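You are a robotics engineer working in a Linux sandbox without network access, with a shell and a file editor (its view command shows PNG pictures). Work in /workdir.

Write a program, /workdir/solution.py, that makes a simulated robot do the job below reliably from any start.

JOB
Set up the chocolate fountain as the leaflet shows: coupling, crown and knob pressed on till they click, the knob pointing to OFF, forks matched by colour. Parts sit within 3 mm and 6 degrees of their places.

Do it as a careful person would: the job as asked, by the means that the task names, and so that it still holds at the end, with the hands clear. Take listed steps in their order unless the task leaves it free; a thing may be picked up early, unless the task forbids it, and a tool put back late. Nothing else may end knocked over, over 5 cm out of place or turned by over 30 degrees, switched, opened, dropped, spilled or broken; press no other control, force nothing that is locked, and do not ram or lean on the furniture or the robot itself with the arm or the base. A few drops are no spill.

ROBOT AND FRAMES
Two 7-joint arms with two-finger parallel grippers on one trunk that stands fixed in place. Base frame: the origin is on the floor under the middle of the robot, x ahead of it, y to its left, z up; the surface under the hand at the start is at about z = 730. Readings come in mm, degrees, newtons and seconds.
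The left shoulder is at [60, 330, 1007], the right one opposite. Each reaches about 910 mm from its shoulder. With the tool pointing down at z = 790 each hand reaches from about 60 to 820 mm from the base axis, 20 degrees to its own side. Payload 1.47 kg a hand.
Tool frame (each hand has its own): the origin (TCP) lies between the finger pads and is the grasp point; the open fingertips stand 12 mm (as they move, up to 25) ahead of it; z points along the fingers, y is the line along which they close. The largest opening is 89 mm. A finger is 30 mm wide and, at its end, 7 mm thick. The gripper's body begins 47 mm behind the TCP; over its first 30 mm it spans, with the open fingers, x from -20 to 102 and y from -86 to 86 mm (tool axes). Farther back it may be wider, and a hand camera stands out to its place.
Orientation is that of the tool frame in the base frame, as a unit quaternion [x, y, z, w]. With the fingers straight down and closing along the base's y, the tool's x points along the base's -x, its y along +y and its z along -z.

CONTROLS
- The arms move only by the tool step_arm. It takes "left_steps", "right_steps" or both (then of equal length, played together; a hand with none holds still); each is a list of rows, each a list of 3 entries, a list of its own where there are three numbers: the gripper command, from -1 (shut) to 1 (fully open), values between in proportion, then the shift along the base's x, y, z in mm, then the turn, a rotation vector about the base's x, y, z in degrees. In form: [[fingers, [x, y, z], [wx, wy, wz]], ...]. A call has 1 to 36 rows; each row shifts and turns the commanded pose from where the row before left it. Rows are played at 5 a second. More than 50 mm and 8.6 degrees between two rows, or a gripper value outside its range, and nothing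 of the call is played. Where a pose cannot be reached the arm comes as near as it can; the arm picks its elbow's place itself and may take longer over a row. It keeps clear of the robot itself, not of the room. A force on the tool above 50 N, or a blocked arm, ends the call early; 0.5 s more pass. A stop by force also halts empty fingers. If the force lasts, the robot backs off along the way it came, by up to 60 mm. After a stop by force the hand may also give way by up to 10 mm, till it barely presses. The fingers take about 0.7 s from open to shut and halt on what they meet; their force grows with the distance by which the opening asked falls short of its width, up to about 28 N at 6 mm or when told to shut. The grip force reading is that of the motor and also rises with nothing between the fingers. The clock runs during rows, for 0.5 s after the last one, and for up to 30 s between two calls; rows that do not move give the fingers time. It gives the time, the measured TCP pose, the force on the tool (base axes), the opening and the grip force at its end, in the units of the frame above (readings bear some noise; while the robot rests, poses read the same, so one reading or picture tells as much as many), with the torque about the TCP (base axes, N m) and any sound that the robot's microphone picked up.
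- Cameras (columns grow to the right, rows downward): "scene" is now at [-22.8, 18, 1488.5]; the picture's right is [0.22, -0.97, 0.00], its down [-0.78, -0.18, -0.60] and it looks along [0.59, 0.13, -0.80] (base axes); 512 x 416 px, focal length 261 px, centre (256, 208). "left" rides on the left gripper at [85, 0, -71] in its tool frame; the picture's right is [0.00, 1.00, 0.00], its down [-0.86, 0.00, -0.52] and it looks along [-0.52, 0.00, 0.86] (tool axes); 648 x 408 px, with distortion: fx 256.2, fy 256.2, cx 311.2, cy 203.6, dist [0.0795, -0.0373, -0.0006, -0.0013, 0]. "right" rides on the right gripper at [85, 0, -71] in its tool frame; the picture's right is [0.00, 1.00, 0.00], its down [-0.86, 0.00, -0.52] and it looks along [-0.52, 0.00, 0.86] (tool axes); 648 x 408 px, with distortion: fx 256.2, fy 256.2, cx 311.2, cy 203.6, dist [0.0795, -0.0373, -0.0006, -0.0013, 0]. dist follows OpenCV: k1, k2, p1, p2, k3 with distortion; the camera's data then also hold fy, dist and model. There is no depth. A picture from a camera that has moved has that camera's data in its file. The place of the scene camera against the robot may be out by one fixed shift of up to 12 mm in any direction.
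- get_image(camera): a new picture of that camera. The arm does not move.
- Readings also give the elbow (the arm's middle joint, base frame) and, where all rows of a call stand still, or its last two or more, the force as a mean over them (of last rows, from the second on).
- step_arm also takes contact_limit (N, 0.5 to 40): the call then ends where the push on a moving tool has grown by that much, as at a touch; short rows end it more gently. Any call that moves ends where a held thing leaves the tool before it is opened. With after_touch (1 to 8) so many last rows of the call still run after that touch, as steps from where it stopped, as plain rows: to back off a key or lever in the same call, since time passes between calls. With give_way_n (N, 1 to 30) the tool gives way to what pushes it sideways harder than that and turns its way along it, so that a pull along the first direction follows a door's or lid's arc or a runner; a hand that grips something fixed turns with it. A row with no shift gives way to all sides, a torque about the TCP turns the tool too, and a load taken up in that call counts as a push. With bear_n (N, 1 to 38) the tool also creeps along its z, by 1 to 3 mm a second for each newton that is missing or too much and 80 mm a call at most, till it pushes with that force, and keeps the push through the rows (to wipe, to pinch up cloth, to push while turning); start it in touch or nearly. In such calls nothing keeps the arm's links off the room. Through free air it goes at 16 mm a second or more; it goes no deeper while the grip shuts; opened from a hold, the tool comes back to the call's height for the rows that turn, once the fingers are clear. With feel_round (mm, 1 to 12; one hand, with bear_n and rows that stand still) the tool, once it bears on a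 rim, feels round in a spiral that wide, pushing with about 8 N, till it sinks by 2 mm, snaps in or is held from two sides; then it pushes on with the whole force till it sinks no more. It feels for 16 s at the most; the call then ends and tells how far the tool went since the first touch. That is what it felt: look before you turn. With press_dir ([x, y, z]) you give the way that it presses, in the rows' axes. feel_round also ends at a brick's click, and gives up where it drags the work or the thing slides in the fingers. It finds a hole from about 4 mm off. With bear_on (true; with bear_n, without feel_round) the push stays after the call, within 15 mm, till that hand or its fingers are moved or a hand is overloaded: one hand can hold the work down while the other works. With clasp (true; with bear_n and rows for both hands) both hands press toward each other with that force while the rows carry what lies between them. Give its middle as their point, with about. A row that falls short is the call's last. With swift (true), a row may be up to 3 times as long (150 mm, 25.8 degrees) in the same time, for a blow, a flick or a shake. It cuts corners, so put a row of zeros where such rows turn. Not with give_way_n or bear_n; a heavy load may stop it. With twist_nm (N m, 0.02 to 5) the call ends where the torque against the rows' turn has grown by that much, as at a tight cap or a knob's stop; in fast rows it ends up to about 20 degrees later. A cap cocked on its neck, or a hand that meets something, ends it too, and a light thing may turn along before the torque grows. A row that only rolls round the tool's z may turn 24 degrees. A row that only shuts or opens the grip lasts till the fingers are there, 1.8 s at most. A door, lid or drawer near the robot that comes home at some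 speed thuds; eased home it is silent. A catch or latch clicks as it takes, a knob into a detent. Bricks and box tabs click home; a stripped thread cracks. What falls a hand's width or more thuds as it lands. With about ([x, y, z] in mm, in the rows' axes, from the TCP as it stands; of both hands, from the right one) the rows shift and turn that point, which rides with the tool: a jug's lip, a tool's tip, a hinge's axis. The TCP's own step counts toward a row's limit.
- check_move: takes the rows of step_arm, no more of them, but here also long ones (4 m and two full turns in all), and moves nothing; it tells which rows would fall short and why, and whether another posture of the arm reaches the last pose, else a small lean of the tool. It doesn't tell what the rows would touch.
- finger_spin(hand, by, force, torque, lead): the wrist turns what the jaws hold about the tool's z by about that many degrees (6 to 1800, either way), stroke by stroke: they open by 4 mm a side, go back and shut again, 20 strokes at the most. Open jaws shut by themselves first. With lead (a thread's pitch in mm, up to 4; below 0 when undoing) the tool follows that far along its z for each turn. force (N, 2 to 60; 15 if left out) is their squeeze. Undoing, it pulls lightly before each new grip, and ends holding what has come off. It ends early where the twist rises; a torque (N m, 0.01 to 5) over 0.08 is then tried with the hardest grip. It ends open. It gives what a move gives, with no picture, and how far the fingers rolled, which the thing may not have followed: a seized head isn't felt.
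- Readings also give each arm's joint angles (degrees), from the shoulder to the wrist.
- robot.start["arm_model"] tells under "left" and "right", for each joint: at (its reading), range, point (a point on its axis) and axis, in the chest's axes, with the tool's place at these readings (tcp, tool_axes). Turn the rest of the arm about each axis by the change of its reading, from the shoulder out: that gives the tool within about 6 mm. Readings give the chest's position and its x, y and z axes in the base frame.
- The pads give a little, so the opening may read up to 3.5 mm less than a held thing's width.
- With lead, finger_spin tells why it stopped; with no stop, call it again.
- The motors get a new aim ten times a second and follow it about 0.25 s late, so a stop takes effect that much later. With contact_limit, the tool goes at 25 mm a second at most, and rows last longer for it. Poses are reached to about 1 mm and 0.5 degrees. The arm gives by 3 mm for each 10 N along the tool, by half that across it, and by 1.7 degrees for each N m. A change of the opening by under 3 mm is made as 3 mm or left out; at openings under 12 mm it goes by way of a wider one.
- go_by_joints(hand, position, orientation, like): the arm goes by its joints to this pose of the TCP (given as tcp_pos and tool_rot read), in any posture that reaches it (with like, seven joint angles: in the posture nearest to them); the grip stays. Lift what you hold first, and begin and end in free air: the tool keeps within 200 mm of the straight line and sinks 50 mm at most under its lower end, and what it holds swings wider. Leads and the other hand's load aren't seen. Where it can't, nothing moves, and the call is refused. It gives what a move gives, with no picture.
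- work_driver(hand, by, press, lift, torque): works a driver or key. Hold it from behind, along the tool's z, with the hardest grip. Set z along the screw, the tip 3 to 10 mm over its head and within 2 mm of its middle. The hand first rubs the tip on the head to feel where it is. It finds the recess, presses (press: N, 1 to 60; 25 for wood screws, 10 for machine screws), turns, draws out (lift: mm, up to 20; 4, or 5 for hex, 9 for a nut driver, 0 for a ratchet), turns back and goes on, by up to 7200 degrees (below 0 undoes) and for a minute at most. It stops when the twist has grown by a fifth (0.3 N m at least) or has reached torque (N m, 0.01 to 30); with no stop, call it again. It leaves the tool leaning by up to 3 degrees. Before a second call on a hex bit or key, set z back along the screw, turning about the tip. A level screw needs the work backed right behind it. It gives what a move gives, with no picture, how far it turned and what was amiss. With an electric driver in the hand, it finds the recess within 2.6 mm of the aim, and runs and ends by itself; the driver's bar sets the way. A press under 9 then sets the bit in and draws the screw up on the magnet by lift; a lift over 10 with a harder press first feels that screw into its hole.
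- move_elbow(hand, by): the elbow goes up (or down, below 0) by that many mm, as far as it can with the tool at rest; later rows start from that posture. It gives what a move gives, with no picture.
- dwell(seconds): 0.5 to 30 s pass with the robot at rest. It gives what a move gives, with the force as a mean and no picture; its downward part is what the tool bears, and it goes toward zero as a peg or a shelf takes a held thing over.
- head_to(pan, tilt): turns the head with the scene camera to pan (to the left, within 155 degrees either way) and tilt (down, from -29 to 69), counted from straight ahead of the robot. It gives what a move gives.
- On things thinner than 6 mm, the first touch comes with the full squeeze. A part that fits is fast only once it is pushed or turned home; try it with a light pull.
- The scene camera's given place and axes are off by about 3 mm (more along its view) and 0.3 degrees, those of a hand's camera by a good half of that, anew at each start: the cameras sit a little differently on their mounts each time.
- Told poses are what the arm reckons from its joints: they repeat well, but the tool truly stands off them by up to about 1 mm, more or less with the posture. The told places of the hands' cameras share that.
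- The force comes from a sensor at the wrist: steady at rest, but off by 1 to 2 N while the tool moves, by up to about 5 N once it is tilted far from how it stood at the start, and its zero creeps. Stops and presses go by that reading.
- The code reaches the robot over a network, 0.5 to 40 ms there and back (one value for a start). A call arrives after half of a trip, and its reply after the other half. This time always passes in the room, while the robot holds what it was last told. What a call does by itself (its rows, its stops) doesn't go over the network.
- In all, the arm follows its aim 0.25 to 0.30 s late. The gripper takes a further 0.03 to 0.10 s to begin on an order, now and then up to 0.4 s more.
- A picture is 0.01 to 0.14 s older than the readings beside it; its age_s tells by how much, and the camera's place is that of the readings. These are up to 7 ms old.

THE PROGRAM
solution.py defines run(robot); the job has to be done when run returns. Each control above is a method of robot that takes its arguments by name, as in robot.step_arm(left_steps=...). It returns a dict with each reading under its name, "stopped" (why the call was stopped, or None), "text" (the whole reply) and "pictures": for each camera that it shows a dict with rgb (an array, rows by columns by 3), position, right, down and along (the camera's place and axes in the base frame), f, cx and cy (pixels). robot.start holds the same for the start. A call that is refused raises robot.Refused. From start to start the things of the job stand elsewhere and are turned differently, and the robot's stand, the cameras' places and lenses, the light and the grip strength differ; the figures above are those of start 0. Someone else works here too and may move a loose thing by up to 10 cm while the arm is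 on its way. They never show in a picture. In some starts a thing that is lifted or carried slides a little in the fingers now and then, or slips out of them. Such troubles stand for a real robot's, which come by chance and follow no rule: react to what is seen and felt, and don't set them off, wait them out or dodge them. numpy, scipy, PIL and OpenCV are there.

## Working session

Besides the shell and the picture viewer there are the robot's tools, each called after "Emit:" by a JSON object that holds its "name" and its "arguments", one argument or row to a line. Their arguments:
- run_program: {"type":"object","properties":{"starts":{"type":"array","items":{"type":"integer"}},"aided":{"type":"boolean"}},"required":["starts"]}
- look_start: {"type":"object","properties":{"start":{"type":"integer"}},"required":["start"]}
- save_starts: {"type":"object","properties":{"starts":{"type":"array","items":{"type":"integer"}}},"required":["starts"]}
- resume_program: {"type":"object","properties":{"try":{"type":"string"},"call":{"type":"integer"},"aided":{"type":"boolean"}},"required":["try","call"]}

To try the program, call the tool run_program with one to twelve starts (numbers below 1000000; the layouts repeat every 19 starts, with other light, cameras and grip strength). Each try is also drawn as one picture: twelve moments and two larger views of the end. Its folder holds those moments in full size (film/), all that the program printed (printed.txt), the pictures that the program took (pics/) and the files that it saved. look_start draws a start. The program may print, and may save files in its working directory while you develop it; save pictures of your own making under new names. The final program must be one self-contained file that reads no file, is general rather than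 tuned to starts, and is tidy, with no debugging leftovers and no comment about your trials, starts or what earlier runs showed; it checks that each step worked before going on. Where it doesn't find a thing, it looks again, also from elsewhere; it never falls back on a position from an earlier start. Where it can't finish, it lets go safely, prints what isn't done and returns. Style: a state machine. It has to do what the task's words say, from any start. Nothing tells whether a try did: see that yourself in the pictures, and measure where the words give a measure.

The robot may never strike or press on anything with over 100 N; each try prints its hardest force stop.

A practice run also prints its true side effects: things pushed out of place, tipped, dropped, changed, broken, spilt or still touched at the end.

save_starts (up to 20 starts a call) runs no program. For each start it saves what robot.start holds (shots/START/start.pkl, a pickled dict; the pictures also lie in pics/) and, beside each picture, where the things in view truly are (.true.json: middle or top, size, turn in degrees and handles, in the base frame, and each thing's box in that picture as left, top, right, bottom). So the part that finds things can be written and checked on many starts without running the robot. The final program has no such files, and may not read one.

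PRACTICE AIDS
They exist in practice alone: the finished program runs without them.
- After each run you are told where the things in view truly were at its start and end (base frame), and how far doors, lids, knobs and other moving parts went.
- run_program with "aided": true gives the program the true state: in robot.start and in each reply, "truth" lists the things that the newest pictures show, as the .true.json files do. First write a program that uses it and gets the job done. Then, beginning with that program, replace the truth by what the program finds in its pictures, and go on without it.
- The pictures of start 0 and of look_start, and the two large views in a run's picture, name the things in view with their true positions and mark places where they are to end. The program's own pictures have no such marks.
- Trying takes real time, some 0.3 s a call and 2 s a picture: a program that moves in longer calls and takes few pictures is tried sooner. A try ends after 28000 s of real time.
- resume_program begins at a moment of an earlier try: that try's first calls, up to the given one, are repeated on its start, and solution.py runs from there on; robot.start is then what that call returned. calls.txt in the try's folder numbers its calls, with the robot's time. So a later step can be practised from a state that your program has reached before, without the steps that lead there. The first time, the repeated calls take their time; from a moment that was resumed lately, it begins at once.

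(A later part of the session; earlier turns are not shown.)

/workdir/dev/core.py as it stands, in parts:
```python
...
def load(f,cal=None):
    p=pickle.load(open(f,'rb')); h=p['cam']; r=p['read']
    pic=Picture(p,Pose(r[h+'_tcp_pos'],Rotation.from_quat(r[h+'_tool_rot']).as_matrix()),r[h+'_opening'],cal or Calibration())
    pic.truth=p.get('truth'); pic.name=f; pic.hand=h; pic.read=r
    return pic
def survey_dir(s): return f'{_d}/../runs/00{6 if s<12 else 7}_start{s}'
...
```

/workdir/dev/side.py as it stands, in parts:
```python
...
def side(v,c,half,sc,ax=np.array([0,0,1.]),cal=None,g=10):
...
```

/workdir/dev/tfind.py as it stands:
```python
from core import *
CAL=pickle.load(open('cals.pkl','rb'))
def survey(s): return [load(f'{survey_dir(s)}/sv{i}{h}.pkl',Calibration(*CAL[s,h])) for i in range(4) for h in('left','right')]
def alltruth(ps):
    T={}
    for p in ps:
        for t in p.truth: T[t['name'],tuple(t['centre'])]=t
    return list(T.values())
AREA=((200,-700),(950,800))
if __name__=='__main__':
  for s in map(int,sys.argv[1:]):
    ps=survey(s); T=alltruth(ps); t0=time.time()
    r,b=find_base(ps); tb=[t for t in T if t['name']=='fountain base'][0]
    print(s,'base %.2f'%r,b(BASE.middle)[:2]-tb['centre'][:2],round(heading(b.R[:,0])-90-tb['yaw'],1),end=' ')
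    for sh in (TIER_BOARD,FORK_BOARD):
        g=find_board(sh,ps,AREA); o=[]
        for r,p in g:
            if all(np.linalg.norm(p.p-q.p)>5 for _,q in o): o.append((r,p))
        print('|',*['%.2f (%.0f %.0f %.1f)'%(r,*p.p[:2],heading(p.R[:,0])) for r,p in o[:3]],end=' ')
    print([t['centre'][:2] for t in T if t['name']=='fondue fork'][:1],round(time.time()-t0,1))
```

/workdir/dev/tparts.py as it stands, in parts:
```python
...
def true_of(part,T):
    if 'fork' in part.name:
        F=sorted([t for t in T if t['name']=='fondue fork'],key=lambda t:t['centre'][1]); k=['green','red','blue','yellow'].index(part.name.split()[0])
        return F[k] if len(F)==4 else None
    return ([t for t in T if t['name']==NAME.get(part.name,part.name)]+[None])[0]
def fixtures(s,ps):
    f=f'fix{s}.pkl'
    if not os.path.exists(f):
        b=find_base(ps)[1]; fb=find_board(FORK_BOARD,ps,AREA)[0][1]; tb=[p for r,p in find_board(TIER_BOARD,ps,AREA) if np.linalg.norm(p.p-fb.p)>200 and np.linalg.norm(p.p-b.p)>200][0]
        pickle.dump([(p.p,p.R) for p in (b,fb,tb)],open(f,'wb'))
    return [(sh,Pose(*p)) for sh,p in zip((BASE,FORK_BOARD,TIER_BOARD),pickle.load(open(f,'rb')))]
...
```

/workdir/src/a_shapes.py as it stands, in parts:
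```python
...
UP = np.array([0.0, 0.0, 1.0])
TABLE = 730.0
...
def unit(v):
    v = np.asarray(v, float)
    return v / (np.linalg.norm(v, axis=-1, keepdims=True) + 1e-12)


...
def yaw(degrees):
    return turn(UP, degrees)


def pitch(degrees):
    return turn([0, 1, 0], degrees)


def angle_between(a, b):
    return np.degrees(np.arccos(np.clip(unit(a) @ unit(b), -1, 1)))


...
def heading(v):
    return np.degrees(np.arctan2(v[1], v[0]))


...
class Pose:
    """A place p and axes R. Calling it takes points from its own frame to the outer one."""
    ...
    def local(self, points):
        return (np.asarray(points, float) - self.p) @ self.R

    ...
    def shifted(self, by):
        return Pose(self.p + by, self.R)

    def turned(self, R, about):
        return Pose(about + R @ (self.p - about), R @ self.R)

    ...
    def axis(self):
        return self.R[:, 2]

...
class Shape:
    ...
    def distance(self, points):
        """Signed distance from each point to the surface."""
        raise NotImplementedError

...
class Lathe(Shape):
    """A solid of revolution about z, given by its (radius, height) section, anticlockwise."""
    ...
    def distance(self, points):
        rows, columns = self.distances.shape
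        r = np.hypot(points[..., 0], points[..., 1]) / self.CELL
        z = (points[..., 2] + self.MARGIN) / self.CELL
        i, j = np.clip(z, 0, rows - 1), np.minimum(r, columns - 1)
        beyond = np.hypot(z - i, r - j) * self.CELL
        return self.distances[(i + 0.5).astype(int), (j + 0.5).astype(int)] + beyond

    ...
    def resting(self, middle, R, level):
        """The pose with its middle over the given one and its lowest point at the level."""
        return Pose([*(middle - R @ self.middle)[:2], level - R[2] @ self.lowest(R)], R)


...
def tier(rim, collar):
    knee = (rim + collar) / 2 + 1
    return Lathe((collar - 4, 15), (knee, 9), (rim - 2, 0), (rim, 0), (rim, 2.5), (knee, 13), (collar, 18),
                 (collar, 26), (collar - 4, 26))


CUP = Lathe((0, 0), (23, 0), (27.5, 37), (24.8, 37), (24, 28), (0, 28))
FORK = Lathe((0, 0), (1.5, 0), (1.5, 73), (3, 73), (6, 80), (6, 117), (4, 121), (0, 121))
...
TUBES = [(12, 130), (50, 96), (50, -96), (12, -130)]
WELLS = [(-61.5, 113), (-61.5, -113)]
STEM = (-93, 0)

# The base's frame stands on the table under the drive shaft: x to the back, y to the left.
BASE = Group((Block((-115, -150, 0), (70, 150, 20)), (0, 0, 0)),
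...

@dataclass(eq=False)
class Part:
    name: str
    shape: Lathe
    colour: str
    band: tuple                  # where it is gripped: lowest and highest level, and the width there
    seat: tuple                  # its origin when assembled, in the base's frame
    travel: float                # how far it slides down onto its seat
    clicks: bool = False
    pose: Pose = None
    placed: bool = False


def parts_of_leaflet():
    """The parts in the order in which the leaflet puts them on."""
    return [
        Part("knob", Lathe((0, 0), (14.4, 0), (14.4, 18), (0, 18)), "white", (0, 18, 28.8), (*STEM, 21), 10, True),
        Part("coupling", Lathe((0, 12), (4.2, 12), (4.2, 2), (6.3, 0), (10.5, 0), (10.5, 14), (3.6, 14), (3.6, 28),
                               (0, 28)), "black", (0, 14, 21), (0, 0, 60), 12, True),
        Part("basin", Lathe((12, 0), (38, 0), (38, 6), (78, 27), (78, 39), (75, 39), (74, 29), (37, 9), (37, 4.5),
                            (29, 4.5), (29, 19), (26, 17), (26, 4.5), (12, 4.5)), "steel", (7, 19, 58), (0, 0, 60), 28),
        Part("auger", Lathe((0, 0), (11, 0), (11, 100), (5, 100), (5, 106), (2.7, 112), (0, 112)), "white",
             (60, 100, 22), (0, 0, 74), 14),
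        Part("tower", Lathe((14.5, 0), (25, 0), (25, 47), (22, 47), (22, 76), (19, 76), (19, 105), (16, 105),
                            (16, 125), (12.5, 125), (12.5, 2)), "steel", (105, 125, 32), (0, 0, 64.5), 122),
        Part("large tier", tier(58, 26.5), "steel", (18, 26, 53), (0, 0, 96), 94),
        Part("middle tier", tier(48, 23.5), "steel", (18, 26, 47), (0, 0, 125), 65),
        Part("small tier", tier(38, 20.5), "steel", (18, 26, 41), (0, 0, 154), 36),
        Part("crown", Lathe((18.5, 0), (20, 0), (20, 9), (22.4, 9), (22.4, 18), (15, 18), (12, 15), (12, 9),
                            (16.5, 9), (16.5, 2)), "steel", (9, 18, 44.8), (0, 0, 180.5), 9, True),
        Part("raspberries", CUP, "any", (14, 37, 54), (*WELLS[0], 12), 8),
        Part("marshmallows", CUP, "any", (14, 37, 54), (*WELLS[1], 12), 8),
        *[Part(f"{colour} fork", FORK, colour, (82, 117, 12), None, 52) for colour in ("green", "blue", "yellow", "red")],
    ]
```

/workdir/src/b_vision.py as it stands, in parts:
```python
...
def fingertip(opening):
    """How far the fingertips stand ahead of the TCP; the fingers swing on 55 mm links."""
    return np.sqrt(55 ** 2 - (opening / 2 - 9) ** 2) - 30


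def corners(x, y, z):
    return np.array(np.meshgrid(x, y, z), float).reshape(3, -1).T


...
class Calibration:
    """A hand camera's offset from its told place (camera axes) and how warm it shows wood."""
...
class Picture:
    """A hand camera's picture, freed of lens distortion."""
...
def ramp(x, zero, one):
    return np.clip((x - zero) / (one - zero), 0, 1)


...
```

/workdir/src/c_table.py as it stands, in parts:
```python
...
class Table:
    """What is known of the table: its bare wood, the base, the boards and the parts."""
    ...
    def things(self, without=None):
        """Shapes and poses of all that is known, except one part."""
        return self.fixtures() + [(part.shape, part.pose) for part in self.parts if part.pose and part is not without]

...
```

```bash
cd /workdir; python3 - <<'E'
import re
s=open('src/a_shapes.py').read()
i=s.index('@dataclass(eq=False)\nclass Part')
s=s[:i]+'''@dataclass(eq=False)
class Part:
    name: str
    shape: Lathe
    colour: str
    bands: list                  # where it may be gripped: lowest and highest level, and the width there
    seat: tuple                  # its origin when assembled, in the base's frame
    travel: float                # how far it slides down onto its seat
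    press: tuple = None          # if it clicks on: the level of its top and the opening to press there with
    pose: Pose = None
    placed: bool = False


def parts_of_leaflet():
    """The parts in the order in which the leaflet puts them on."""
    knob = Lathe((0, 0), (14.4, 0), (14.4, 18), (0, 18))
    coupling = Lathe((0, 12), (4.2, 12), (4.2, 2), (6.3, 0), (10.5, 0), (10.5, 14), (3.6, 14), (3.6, 28), (0, 28))
    basin = Lathe((12, 0), (38, 0), (38, 6), (78, 27), (78, 39), (75, 39), (74, 29), (37, 9), (37, 4.5), (29, 4.5),
                  (29, 19), (26, 17), (26, 4.5), (12, 4.5))
    auger = Lathe((0, 0), (11, 0), (11, 100), (5, 100), (5, 106), (2.7, 112), (0, 112))
    tower = Lathe((14.5, 0), (25, 0), (25, 47), (22, 47), (22, 76), (19, 76), (19, 105), (16, 105), (16, 125),
                  (12.5, 125), (12.5, 2))
    crown = Lathe((18.5, 0), (20, 0), (20, 9), (22.4, 9), (22.4, 18), (15, 18), (12, 15), (12, 9), (16.5, 9), (16.5, 2))
    return [
        Part("knob", knob, "white", [(0, 18, 28.8)], (*STEM, 21), 10, press=(18, 0)),
        Part("coupling", coupling, "black", [(0, 14, 21)], (0, 0, 60), 12, press=(28, 0)),
        Part("basin", basin, "steel", [(7, 19, 58)], (0, 0, 60), 28),
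        Part("auger", auger, "white", [(55, 100, 22)], (0, 0, 74), 14),
        Part("tower", tower, "steel", [(105, 125, 32), (76, 105, 38)], (0, 0, 64.5), 122),
        Part("large tier", tier(58, 26.5), "steel", [(18, 26, 53)], (0, 0, 96), 94),
        Part("middle tier", tier(48, 23.5), "steel", [(18, 26, 47)], (0, 0, 125), 65),
        Part("small tier", tier(38, 20.5), "steel", [(18, 26, 41)], (0, 0, 154), 36),
        Part("crown", crown, "steel", [(9, 18, 44.8)], (0, 0, 180.5), 9, press=(18, 30)),
        Part("raspberries", CUP, "any", [(25, 37, 55)], (*WELLS[0], 12), 8),
        Part("marshmallows", CUP, "any", [(25, 37, 55)], (*WELLS[1], 12), 8),
        *[Part(f"{colour} fork", FORK, colour, [(82, 117, 12)], None, 52) for colour in FORK_COLOURS],
    ]

'''
s=s.replace('STEM = (-93, 0)\n','STEM = (-93, 0)\nFORK_COLOURS = ("green", "blue", "yellow", "red")\n')
open('src/a_shapes.py','w').write(s)
E
cat > src/d_arm.py <<'E'
# ---------------------------------------------------------------- the arms

OPEN = 89.0
CAMERA = np.array([85.0, 0.0, -71.0])
CAMERA_DOWN = 31.0               # the lean at which the hand camera looks straight down


class StepFailed(Exception):
    """A step didn't go as planned; the part has to be found anew."""


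def tool_axes(azimuth, lean):
    """Fingers down with the camera toward the azimuth, then leaning that way."""
    return yaw(azimuth) @ pitch(-lean) @ np.diag([1.0, -1.0, -1.0])


def looking_down(place, azimuth):
    R = tool_axes(azimuth, CAMERA_DOWN)
    return Pose(place - R @ CAMERA, R)


def balls(*groups):
    """Rows of x, y, z and radius, mirrored across the tool's y."""
    half = np.vstack([np.c_[centres, np.full(len(centres), radius)] for centres, radius in groups])
    return np.unique(np.vstack([half, half * [1, -1, 1, 1]]) + 0.0, axis=0)


def finger_balls(opening):
    gap, tip = opening / 2, fingertip(opening)
    return balls((corners([-11.5, -4, 4, 11.5], [gap + 3.6], tip - np.array([3.6, 11, 21, 33])), 3.6),
                 (corners([-4, 4], [gap + 7.5], tip - np.array([12, 24, 36])), 5.5),
                 (corners([-8, 8], [gap + 10], [tip - 48]), 9),
                 (corners([0], [0.8 * gap + 30], [tip - 62]), 12), (corners([0], [0.6 * gap + 48], [tip - 77]), 12))


BODY = balls((corners([-10, 10], [0, 19, 38], [-58]), 12), (corners([-9, 9], [0, 32], [-80]), 21),
             (corners([-8, 8], [25], [-110]), 28), (corners([0], [10], [-145, -185]), 45),
             (corners([0], [0], [-245]), 65), (corners([-42], [6], [-92, -113]), 17),
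             (np.array([[92, 0, -82]]), 21), (np.array([[70, 0, -98], [52, 0, -110]]), 11))


def part_balls(part):
    """Balls along a part's axis that wrap it, or rings of small ones if it is wide."""
    shape = part.shape
    if shape.radius > 30:
        rims = shape.rims[0]
        return np.c_[rims, np.full(len(rims), 2.0)][::5]
    levels = np.linspace(0, shape.height, int(shape.height / 12) + 2)
    ring = np.array([yaw(a)[0] for a in range(0, 360, 45)]) * shape.radius
    return np.array([[*point[:2], level, 2.0] for level in levels for point in ring])


def placed_balls(poses, rows):
    centres = np.array([pose(rows[:, :3]) for pose in poses])
    return centres, np.broadcast_to(rows[:, 3], centres.shape[:2])


def clearance(centres, radii, things, floor=TABLE):
    """For each row of balls, the least gap to the floor and the things, up to 30 mm."""
    gaps = np.minimum(centres[..., 2] - radii - floor, 30)
    for shape, pose in things:
        near = np.linalg.norm(centres - pose(shape.middle), axis=-1) < shape.reach + radii + 30
        if near.any():
            gaps[near] = np.minimum(gaps[near], shape.distance(pose.local(centres[near])) - radii[near])
    return gaps.min(-1)


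def between(start, end, shares):
    rotation = Rotation.from_matrix(end.R @ start.R.T).as_rotvec()
    turns = Rotation.from_rotvec(np.outer(shares, rotation)).as_matrix()
    return [Pose(start.p + share * (end.p - start.p), R @ start.R) for share, R in zip(shares, turns)]


def degrees_apart(a, b):
    return np.degrees(np.arccos(np.clip((np.trace(a.R.T @ b.R) - 1) / 2, -1, 1)))


class Arm:
    """One arm with its hand and camera."""

    LONGEST, WRIST_BACK, WRIST_ASIDE = 649.0, 247.0, 76.0
    ELBOW_UP = [0, 0, 0, 110, 0, 70, 0]

    def __init__(self, robot, side):
        self.robot, self.side, self.reply = robot, side, robot.start
        self.shoulder = np.add(robot.start["chest position"], robot.start["arm_model"][side]["point"][0])
        self.home = looking_down(np.array([380, 1.35 * self.shoulder[1], 1160]), 0)
        self.calibration, self.asked = Calibration(), OPEN

    def reading(self, name):
        return np.array(self.reply[f"{self.side}_{name}"], float)

    @property
    def pose(self):
        return Pose(self.reading("tcp_pos"), Rotation.from_quat(self.reading("tool_rot")).as_matrix())

    @property
    def opening(self):
        return float(self.reading("opening"))

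    def wrists(self, poses):
        """For each pose of the tool, where the wrist is and how far the last joint is from its middle."""
        toward = np.array([pose.local(self.shoulder) for pose in poses])
        aside = self.WRIST_ASIDE * unit(toward * [1, 1, 0]) - self.WRIST_BACK * UP
        return np.array([pose(w) for pose, w in zip(poses, aside)]), np.degrees(np.arctan2(toward[:, 1], -toward[:, 0]))

    def strain(self, poses):
        """For each pose, a cost that grows toward the limits of the arm and is infinite past them."""
        wrists, roll = self.wrists(poses)
        spare = self.LONGEST - np.linalg.norm(wrists - self.shoulder, axis=1)
        bend = np.array([angle_between(w - self.shoulder, pose.axis) for pose, w in zip(poses, wrists)])
        cost = 3 * ramp(spare, 70, 10) ** 2 + (roll / 100) ** 4 + 3 * ramp(spare, 360, 430) + 3 * ramp(bend, 110, 135)
        return np.where((spare > 10) & (spare < 430) & (np.abs(roll) < 150) & (bend < 135), cost, np.inf)

    def body_balls(self, poses):
        """The balls of the hand's body and of the forearm."""
        centres, radii = placed_balls(poses, BODY)
        wrists = self.wrists(poses)[0]
        forearm = wrists[:, None] + unit(self.shoulder - wrists)[:, None] * np.array([0, 80, 160])[:, None]
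        return np.hstack([centres, forearm]), np.hstack([radii, np.full(forearm.shape[:2], 60.0)])

    def room(self, poses, things, extra):
        """For each pose, the least gap between the things and the arm with some more balls on the tool."""
        return np.minimum(clearance(*self.body_balls(poses), things), clearance(*placed_balls(poses, extra), things))

    def play(self, rows, **options):
        """Plays shifts and turns of the tool; tells whether all of them were played."""
        fingers = self.asked / (OPEN / 2) - 1
        steps = [[fingers, [*map(float, shift)], [*map(float, spin)]] for shift, spin in rows]
        self.text = ""
        for first in range(0, len(steps), 36):
            self.reply = self.robot.step_arm(**{f"{self.side}_steps": steps[first:first + 36]}, **options)
            self.text += self.reply["text"]
            if self.reply["stopped"]:
                return False
        return True

    def rest(self, rows=2, **options):
        return self.play([(np.zeros(3), np.zeros(3))] * rows, **options)

    def grip(self, opening):
        self.asked = opening
        self.rest()

    def rows_to(self, goal, shares):
        start = self.pose
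        spin = Rotation.from_matrix(goal.R @ start.R.T).as_rotvec(degrees=True)
        return [((goal.p - start.p) * share, spin * share) for share in shares]

    def move(self, goal, pace=48.0):
        """Goes straight to a pose, easing in and out, and comes to rest there."""
        start = self.pose
        count = int(1.45 * max(np.linalg.norm(goal.p - start.p) / pace, degrees_apart(start, goal) / 8.2)) + 1
        shares = 1 - 0.4 * np.cos(2 * np.pi * (np.arange(count) + 0.5) / count)
        played = self.play(self.rows_to(goal, [*shares / shares.sum(), 0]))
        if not played or np.linalg.norm(self.pose.p - goal.p) > 8 or degrees_apart(self.pose, goal) > 4:
            raise StepFailed(f"the {self.side} arm fell short of its pose")

    def feel(self, goal, force, pace):
        """Goes slowly toward a pose till the push grows by the force; tells whether it got there."""
        start = self.pose
        count = int(max(np.linalg.norm(goal.p - start.p) / pace, degrees_apart(start, goal) / 2)) + 1
        return self.play(self.rows_to(goal, [1 / count] * count), contact_limit=force)

    def swing(self, goal):
        """Goes by the joints to a pose in free air, into the posture with the elbow up."""
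        try:
            self.reply = self.robot.go_by_joints(hand=self.side, position=goal.p.tolist(), like=self.ELBOW_UP,
                                                 orientation=Rotation.from_matrix(goal.R).as_quat().tolist())
        except self.robot.Refused:
            return False
        return not self.reply["stopped"]

    def level_path(self, start, end):
        """The middle pose and the poses of a path on which the last joint turns the way that it can."""
        options = []
        for about in (0, 180):
            middle = between(start, end, [0.5])[0]
            middle = middle.turned(yaw(about), middle.p)
            path = between(start, middle, np.linspace(0, 1, 12)) + between(middle, end, np.linspace(0, 1, 12))
            options.append((np.abs(self.wrists(path)[1]).max() + about / 18, [middle] if about else [], path))
        return min(options, key=lambda option: option[0])[1:]

    def travel(self, goal, things, extra, pace=48.0):
        """Rises, goes over the things as low as is safe and comes down to a pose."""
        start = self.pose
        for height in np.arange(max(start.p[2], goal.p[2]), 1200, 15):
            first, last = (pose.shifted(UP * (height - pose.p[2])) for pose in (start, goal))
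            vias, path = self.level_path(first, last)
            ends = self.room([start, goal], things, extra)
            if self.room(path, things, extra).min() >= min(20, ends.min() + height - max(start.p[2], goal.p[2]) + 8):
                break
        for pose in [first, *vias, last, goal]:
            if np.linalg.norm(pose.p - self.pose.p) > 4 or degrees_apart(pose, self.pose) > 2:
                self.move(pose, pace)

    def shot(self):
        return self.robot.get_image(camera=self.side)["pictures"][self.side], self.pose, self.opening

    def look(self):
        return Picture(*self.shot(), self.calibration)


E
cat > src/e_plan.py <<'E'
# ---------------------------------------------------------------- planning grasps

PLAY = 12.0                      # how much wider than a part the fingers open round it
AZIMUTHS = np.arange(0, 360, 15)


@dataclass
class Grasp:
    tool: Pose                   # in the part's frame
    width: float
    cost: float
    short: float = 0.0           # how far above its place the part has to be let go


@dataclass
class Plan:
    arm: Arm
    grasp: Grasp
    goal: Pose
    cost: float


def pad_cover(tool, width, levels):
    """How many mm of the part's axis, at these levels, lie well within the finger pads."""
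    x, _, z = tool.local(np.outer(levels, UP)).T
    over = np.abs(np.c_[x, z - fingertip(width) + 18.5]) - [11, 14.5]
    inside = 4 - np.linalg.norm(np.maximum(over, 0), axis=1) - np.minimum(over.max(1), 0)
    return np.clip(inside / 5, 0, 1).sum()


def pad_corners(R, width):
    """The centres of the fingertips' rounded corners, from the TCP."""
    return corners([-11, 11], [0], [fingertip(width) - 4]) @ R.T


def grasps_for(part, lying):
    """The ways to hold a part between the pads, the firmest first; the closing line is across its axis."""
    grasps, itself = [], [(part.shape, Pose())]
    for low, high, width in part.bands:
        levels = np.arange(low + 0.5, high)
        for lean in (-60, -50, 50, 55, 60, 70, 80) if lying else (-20, -10, 0, 10, 20, 30, 37, 45, 52):
            R = tool_axes(0, lean)
            ends = pad_corners(R, width)
            past = (np.sign(lean) * ends[:, 0]).max() + 4
            offsets = np.sign(lean) * (np.arange(min(0.85 * width / 2, 16), 4, -2) - past) if lying else np.arange(-24, 24, 1.5)
            for bottom in np.arange(low - 6, high - 5, max((high - low) / 6, 1.5)):
                tools = [Pose([x, 0, bottom + 4 - ends[:, 2].min()], R) for x in offsets]
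                covers = [pad_cover(tool, width, levels) for tool in tools]
                if not tools or max(covers) < 2.5:
                    continue
                tool = tools[np.argmax(covers - 1e-3 * np.abs(offsets + ends[:, 0].mean()))]
                gaps = [clearance(*placed_balls([tool], rows), itself, -np.inf)[0]
                        for rows in (finger_balls(width + 2), finger_balls(width + PLAY), BODY)]
                if gaps[0] > 0.3 and gaps[1] > 0.8 and gaps[2] > 4:
                    short = max(0.0, 2 - bottom) if lying else 0.0
                    grasps.append(Grasp(tool, width, 12 / max(covers) + ((lean - 20) / 25) ** 2 + short / 4, short))
    return sorted(grasps, key=lambda grasp: grasp.cost)


def way_out(tool):
    """The direction nearest to straight up in which open fingers leave a part."""
    return unit(UP - tool.R[:, 1] * tool.R[2, 1])


def stay_costs(arm, tools, openings, rise, things):
    """For each pose, what it costs to come down to it from this far up and to work the fingers there."""
    costs = arm.strain(tools)
    costs = np.maximum(costs, arm.strain([tool.shifted(UP * rise) for tool in tools]))
    fingers = np.vstack([finger_balls(opening) for opening in openings])
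    for height in (0, 15, 40, 75):
        left = np.flatnonzero(np.isfinite(costs))
        if len(left):
            poses = [tools[k].shifted(way_out(tools[k]) * height) for k in left]
            near, far = clearance(*placed_balls(poses, fingers), things), clearance(*arm.body_balls(poses), things)
            cost = 1.5 * ramp(near, 6, 1) ** 2 + 2 * ramp(far, 25, 4) ** 2
            costs[left] += np.where((near > 1) & (far > 4), cost, np.inf)
    return costs


def best_plan(arms, part, pose, goals, things, rise, most_short=np.inf):
    """The cheapest way to take a part from a pose to one of the goals, or None."""
    lying = pose.tilt > 60
    top = heading(pose.R[2]) + 180 if pose.tilt > 3 else 0
    spins = [Pose(R=yaw(top + a)) for a in AZIMUTHS]
    best = Plan(None, None, None, np.inf)
    for grasp in grasps_for(part, lying):
        if grasp.cost >= best.cost:
            break
        if grasp.short > most_short:
            continue
        openings = (grasp.width, grasp.width + PLAY)
        holds = [spin @ grasp.tool for spin in spins]
        for arm in arms:
            picks = stay_costs(arm, [pose @ hold for hold in holds], openings, 90, things)
            picks += [(pose @ hold).R[2, 1] ** 2 * (12 if lying else 2) for hold in holds]
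            usable = [k for k in np.argsort(picks) if grasp.cost + picks[k] < best.cost]
            pairs = [(k, goal) for k in usable[:24 // len(goals) + 2] for goal in goals]
            if pairs:
                tools = [goal.shifted(UP * grasp.short) @ holds[k] for k, goal in pairs]
                costs = grasp.cost + stay_costs(arm, tools, openings, rise, things)
                costs += [picks[k] + degrees_apart(pose @ holds[k], tool) / 200 for (k, _), tool in zip(pairs, tools)]
                if costs.min() < best.cost:
                    k, goal = pairs[costs.argmin()]
                    best = Plan(arm, Grasp(holds[k], grasp.width, grasp.cost, grasp.short), goal, costs.min())
    return best if best.arm else None


def press_plan(arms, part, things):
    """The arm and the pose in which the fingertips just touch a part's top."""
    level, opening = part.press
    options = []
    for lean in (0, 15, 30, 45):
        for azimuth in AZIMUTHS:
            R = tool_axes(azimuth, lean)
            ends = pad_corners(R, opening)
            lowest = ends[ends[:, 2].argmin()] if lean else ends.mean(0)
            options.append((lean, Pose(part.pose(UP * level) + UP * 4 - lowest, R)))
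    plans = [(cost + lean / 10, arm, tool) for arm in arms
             for cost, (lean, tool) in zip(stay_costs(arm, [tool for _, tool in options], [opening], 60, things), options)]
    cost, arm, tool = min(plans, key=lambda plan: plan[0])
    if not np.isfinite(cost):
        raise StepFailed("its top can't be reached")
    return arm, tool


E
cat > dev/tplan.py <<'E'
from tparts import *
class R0:
    def __init__(s,k): s.start=pickle.load(open(f'../shots/{k}/start.pkl','rb'))
def truth_pose(part,t):
    # truth gives tilt but its direction only roughly: yaw is that of the part's own x
    R=yaw(t['yaw'])@pitch(t['tilt']) if t['tilt']>60 else np.eye(3)
    c=np.array(t['centre'],float)
    if t['tilt']<=60: return Pose([c[0],c[1],max(t['foot_top_z'][0],730)+(8 if t['tilt']>5 else 0)],R)
    return part.shape.resting(c,R,max(730,t['foot_top_z'][0]))
for s in map(int,sys.argv[1:]):
    ps=survey(s); T=alltruth(ps); fx=fixtures(s,ps); tb=Table(); tb.base=fx[0][1]; tb.boards=fx[1:]
    rb=R0(s); arms=[Arm(rb,'left'),Arm(rb,'right')]
    for p in tb.parts:
        t=true_of(p,T)
        if t: p.pose=truth_pose(p,t)
        if 'fork' in p.name: p.seat=(*dict(red=TUBES[0],yellow=TUBES[1],green=TUBES[2],blue=TUBES[3])[p.name.split()[0]],20)
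    o=f'{s} base {tb.base.p[:2].round()} '
    for p in tb.parts:
        if not p.pose: continue
        t0=time.time(); goals=[tb.base@Pose(p.seat,yaw(a)) for a in ([90] if p.name=='knob' else AZIMUTHS)]
        pl=best_plan(arms,p,p.pose,goals,tb.things(p),p.travel+40,7)
        if pl is None: o+=f'| {p.name[:3]} NONE {time.time()-t0:.0f}s '
        else:
            a,b=p.pose@pl.grasp.tool,pl.goal@pl.grasp.tool
            lean=np.degrees(np.arcsin(pl.grasp.tool.R[2,0]))
            o+=f'| {p.name[:3]} {pl.arm.side[0]} c{pl.cost:.1f} l{lean:.0f} az{heading(a.R[:,0]):.0f}>{heading(b.R[:,0]):.0f}'+(f' s{pl.grasp.short:.0f}' if pl.grasp.short else '')+f' {time.time()-t0:.0f}s '
        p.pose=goals[0]
    print(o)
E
cd dev; OMP_NUM_THREADS=1 timeout 550 python3 -u tplan.py 0 1 2
```

```text
0 base [580. 157.] | kno l c1.8 l20 az-75>10 1s | cou r c10.0 l70 az91>40 s1 0s | bas l c1.9 l10 az30>25 0s | aug r c0.4 l20 az30>25 0s | tow r c0.7 l30 az15>25 0s | lar r c4.5 l52 az30>25 1s | mid l c2.7 l20 az-30>-35 0s | sma l c2.5 l20 az-45>-50 0s | cro l c1.5 l20 az-30>-35 0s | ras l c1.3 l20 az30>-20 0s | mar r c1.2 l30 az60>55 0s | gre l c0.4 l20 az0>-5 0s | blu l c0.4 l20 az0>-5 0s | yel l c0.4 l20 az0>-5 0s | red l c0.4 l20 az0>-5 0s 
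1 base [529. 115.] | kno l c1.8 l20 az-90>6 0s | cou l c10.3 l55 az-114>-69 s6 0s | bas l c1.9 l10 az-30>-24 0s | aug r c0.4 l20 az15>21 0s | tow r c0.6 l20 az15>21 0s | lar r c4.5 l52 az30>36 1s | mid r c2.7 l20 az30>36 0s | sma l c2.5 l20 az-45>-39 0s | cro l c1.4 l20 az-45>-39 0s | ras l c1.4 l10 az15>-9 0s | mar l c1.6 l20 az-30>21 0s | gre l c0.4 l20 az0>6 0s | blu l c0.4 l20 az0>-9 0s | yel l c0.4 l20 az0>-9 0s | red l c0.4 l20 az0>6 0s 
2 base [642. 121.] | kno r c3.5 l10 az-15>79 1s | cou l c10.2 l70 az-78>-26 s1 0s | bas l c1.9 l10 az-30>-26 0s | aug r c0.5 l30 az15>19 0s | tow r c0.9 l30 az15>34 0s | lar l c4.5 l52 az-30>-26 1s | mid l c2.7 l20 az-30>-26 0s | sma l c2.8 l30 az-45>-41 0s | cro r c1.6 l30 az15>19 0s | ras l c1.1 l20 az15>-11 0s | mar r c1.2 l30 az45>49 0s | gre l c0.4 l20 az0>4 0s | blu l c0.4 l20 az0>4 0s | yel l c0.4 l20 az0>4 0s | red l c0.4 l20 az0>4 0s 
```

```bash
cd /workdir; python3 - <<'E'
import json,glob,numpy as np,sys
sys.path.insert(0,'dev')
import os; os.chdir('dev')
from tparts import *
import collections
D=collections.defaultdict(list)
for s in range(19):
    T={}
    for f in glob.glob(survey_dir(s)+'/sv*.pkl'):
        for t in pickle.load(open(f,'rb'))['truth']: T[t['name'],tuple(t['centre'])]=t
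    for t in T.values(): D[t['name']].append(t['centre'][:2]+[t['tilt']])
for k,v in D.items(): v=np.array(v); print(k,len(v),v.min(0),v.max(0))
E
```

```text
fountain base 19 [430.  54.   0.] [645. 207.   0.]
fountain basin 19 [462. 314.   0.] [612. 499.   0.]
fountain auger 19 [ 450. -340.    0.] [ 650. -190.    0.]
fountain tower 19 [ 319. -436.    0.] [ 825. -257.   96.]
large tier 19 [ 535. -190.    0.] [735. -40.   0.]
middle tier 19 [ 402. -181.    0.] [602. -30.   0.]
small tier 19 [ 337. -430.    0.] [ 618. -197.   12.]
cup of raspberries 19 [300. 393.   0.] [794. 636.  19.]
cup of marshmallows 19 [285. 289.   0.] [655. 585.  26.]
fondue fork 76 [579. 286.   3.] [779. 614.   3.]
drive coupling 19 [ 254. -180.   90.] [466.  24. 117.]
fountain crown 19 [ 390. -330.    0.] [ 638. -137.    0.]
control knob 19 [ 321. -250.    0.] [520. -64.  34.]
tier board 13 [ 550. -245.    0.] [650. -95.   0.]
basin board 12 [550. 370.   0.] [649. 529.   0.]
fountain leaflet 1 [872. 115.   0.] [872. 115.   0.]
box of cocoa 1 [ 620. -695.    0.] [ 620. -695.    0.]
jar of coconut 1 [ 505. -700.    0.] [ 505. -700.    0.]
```

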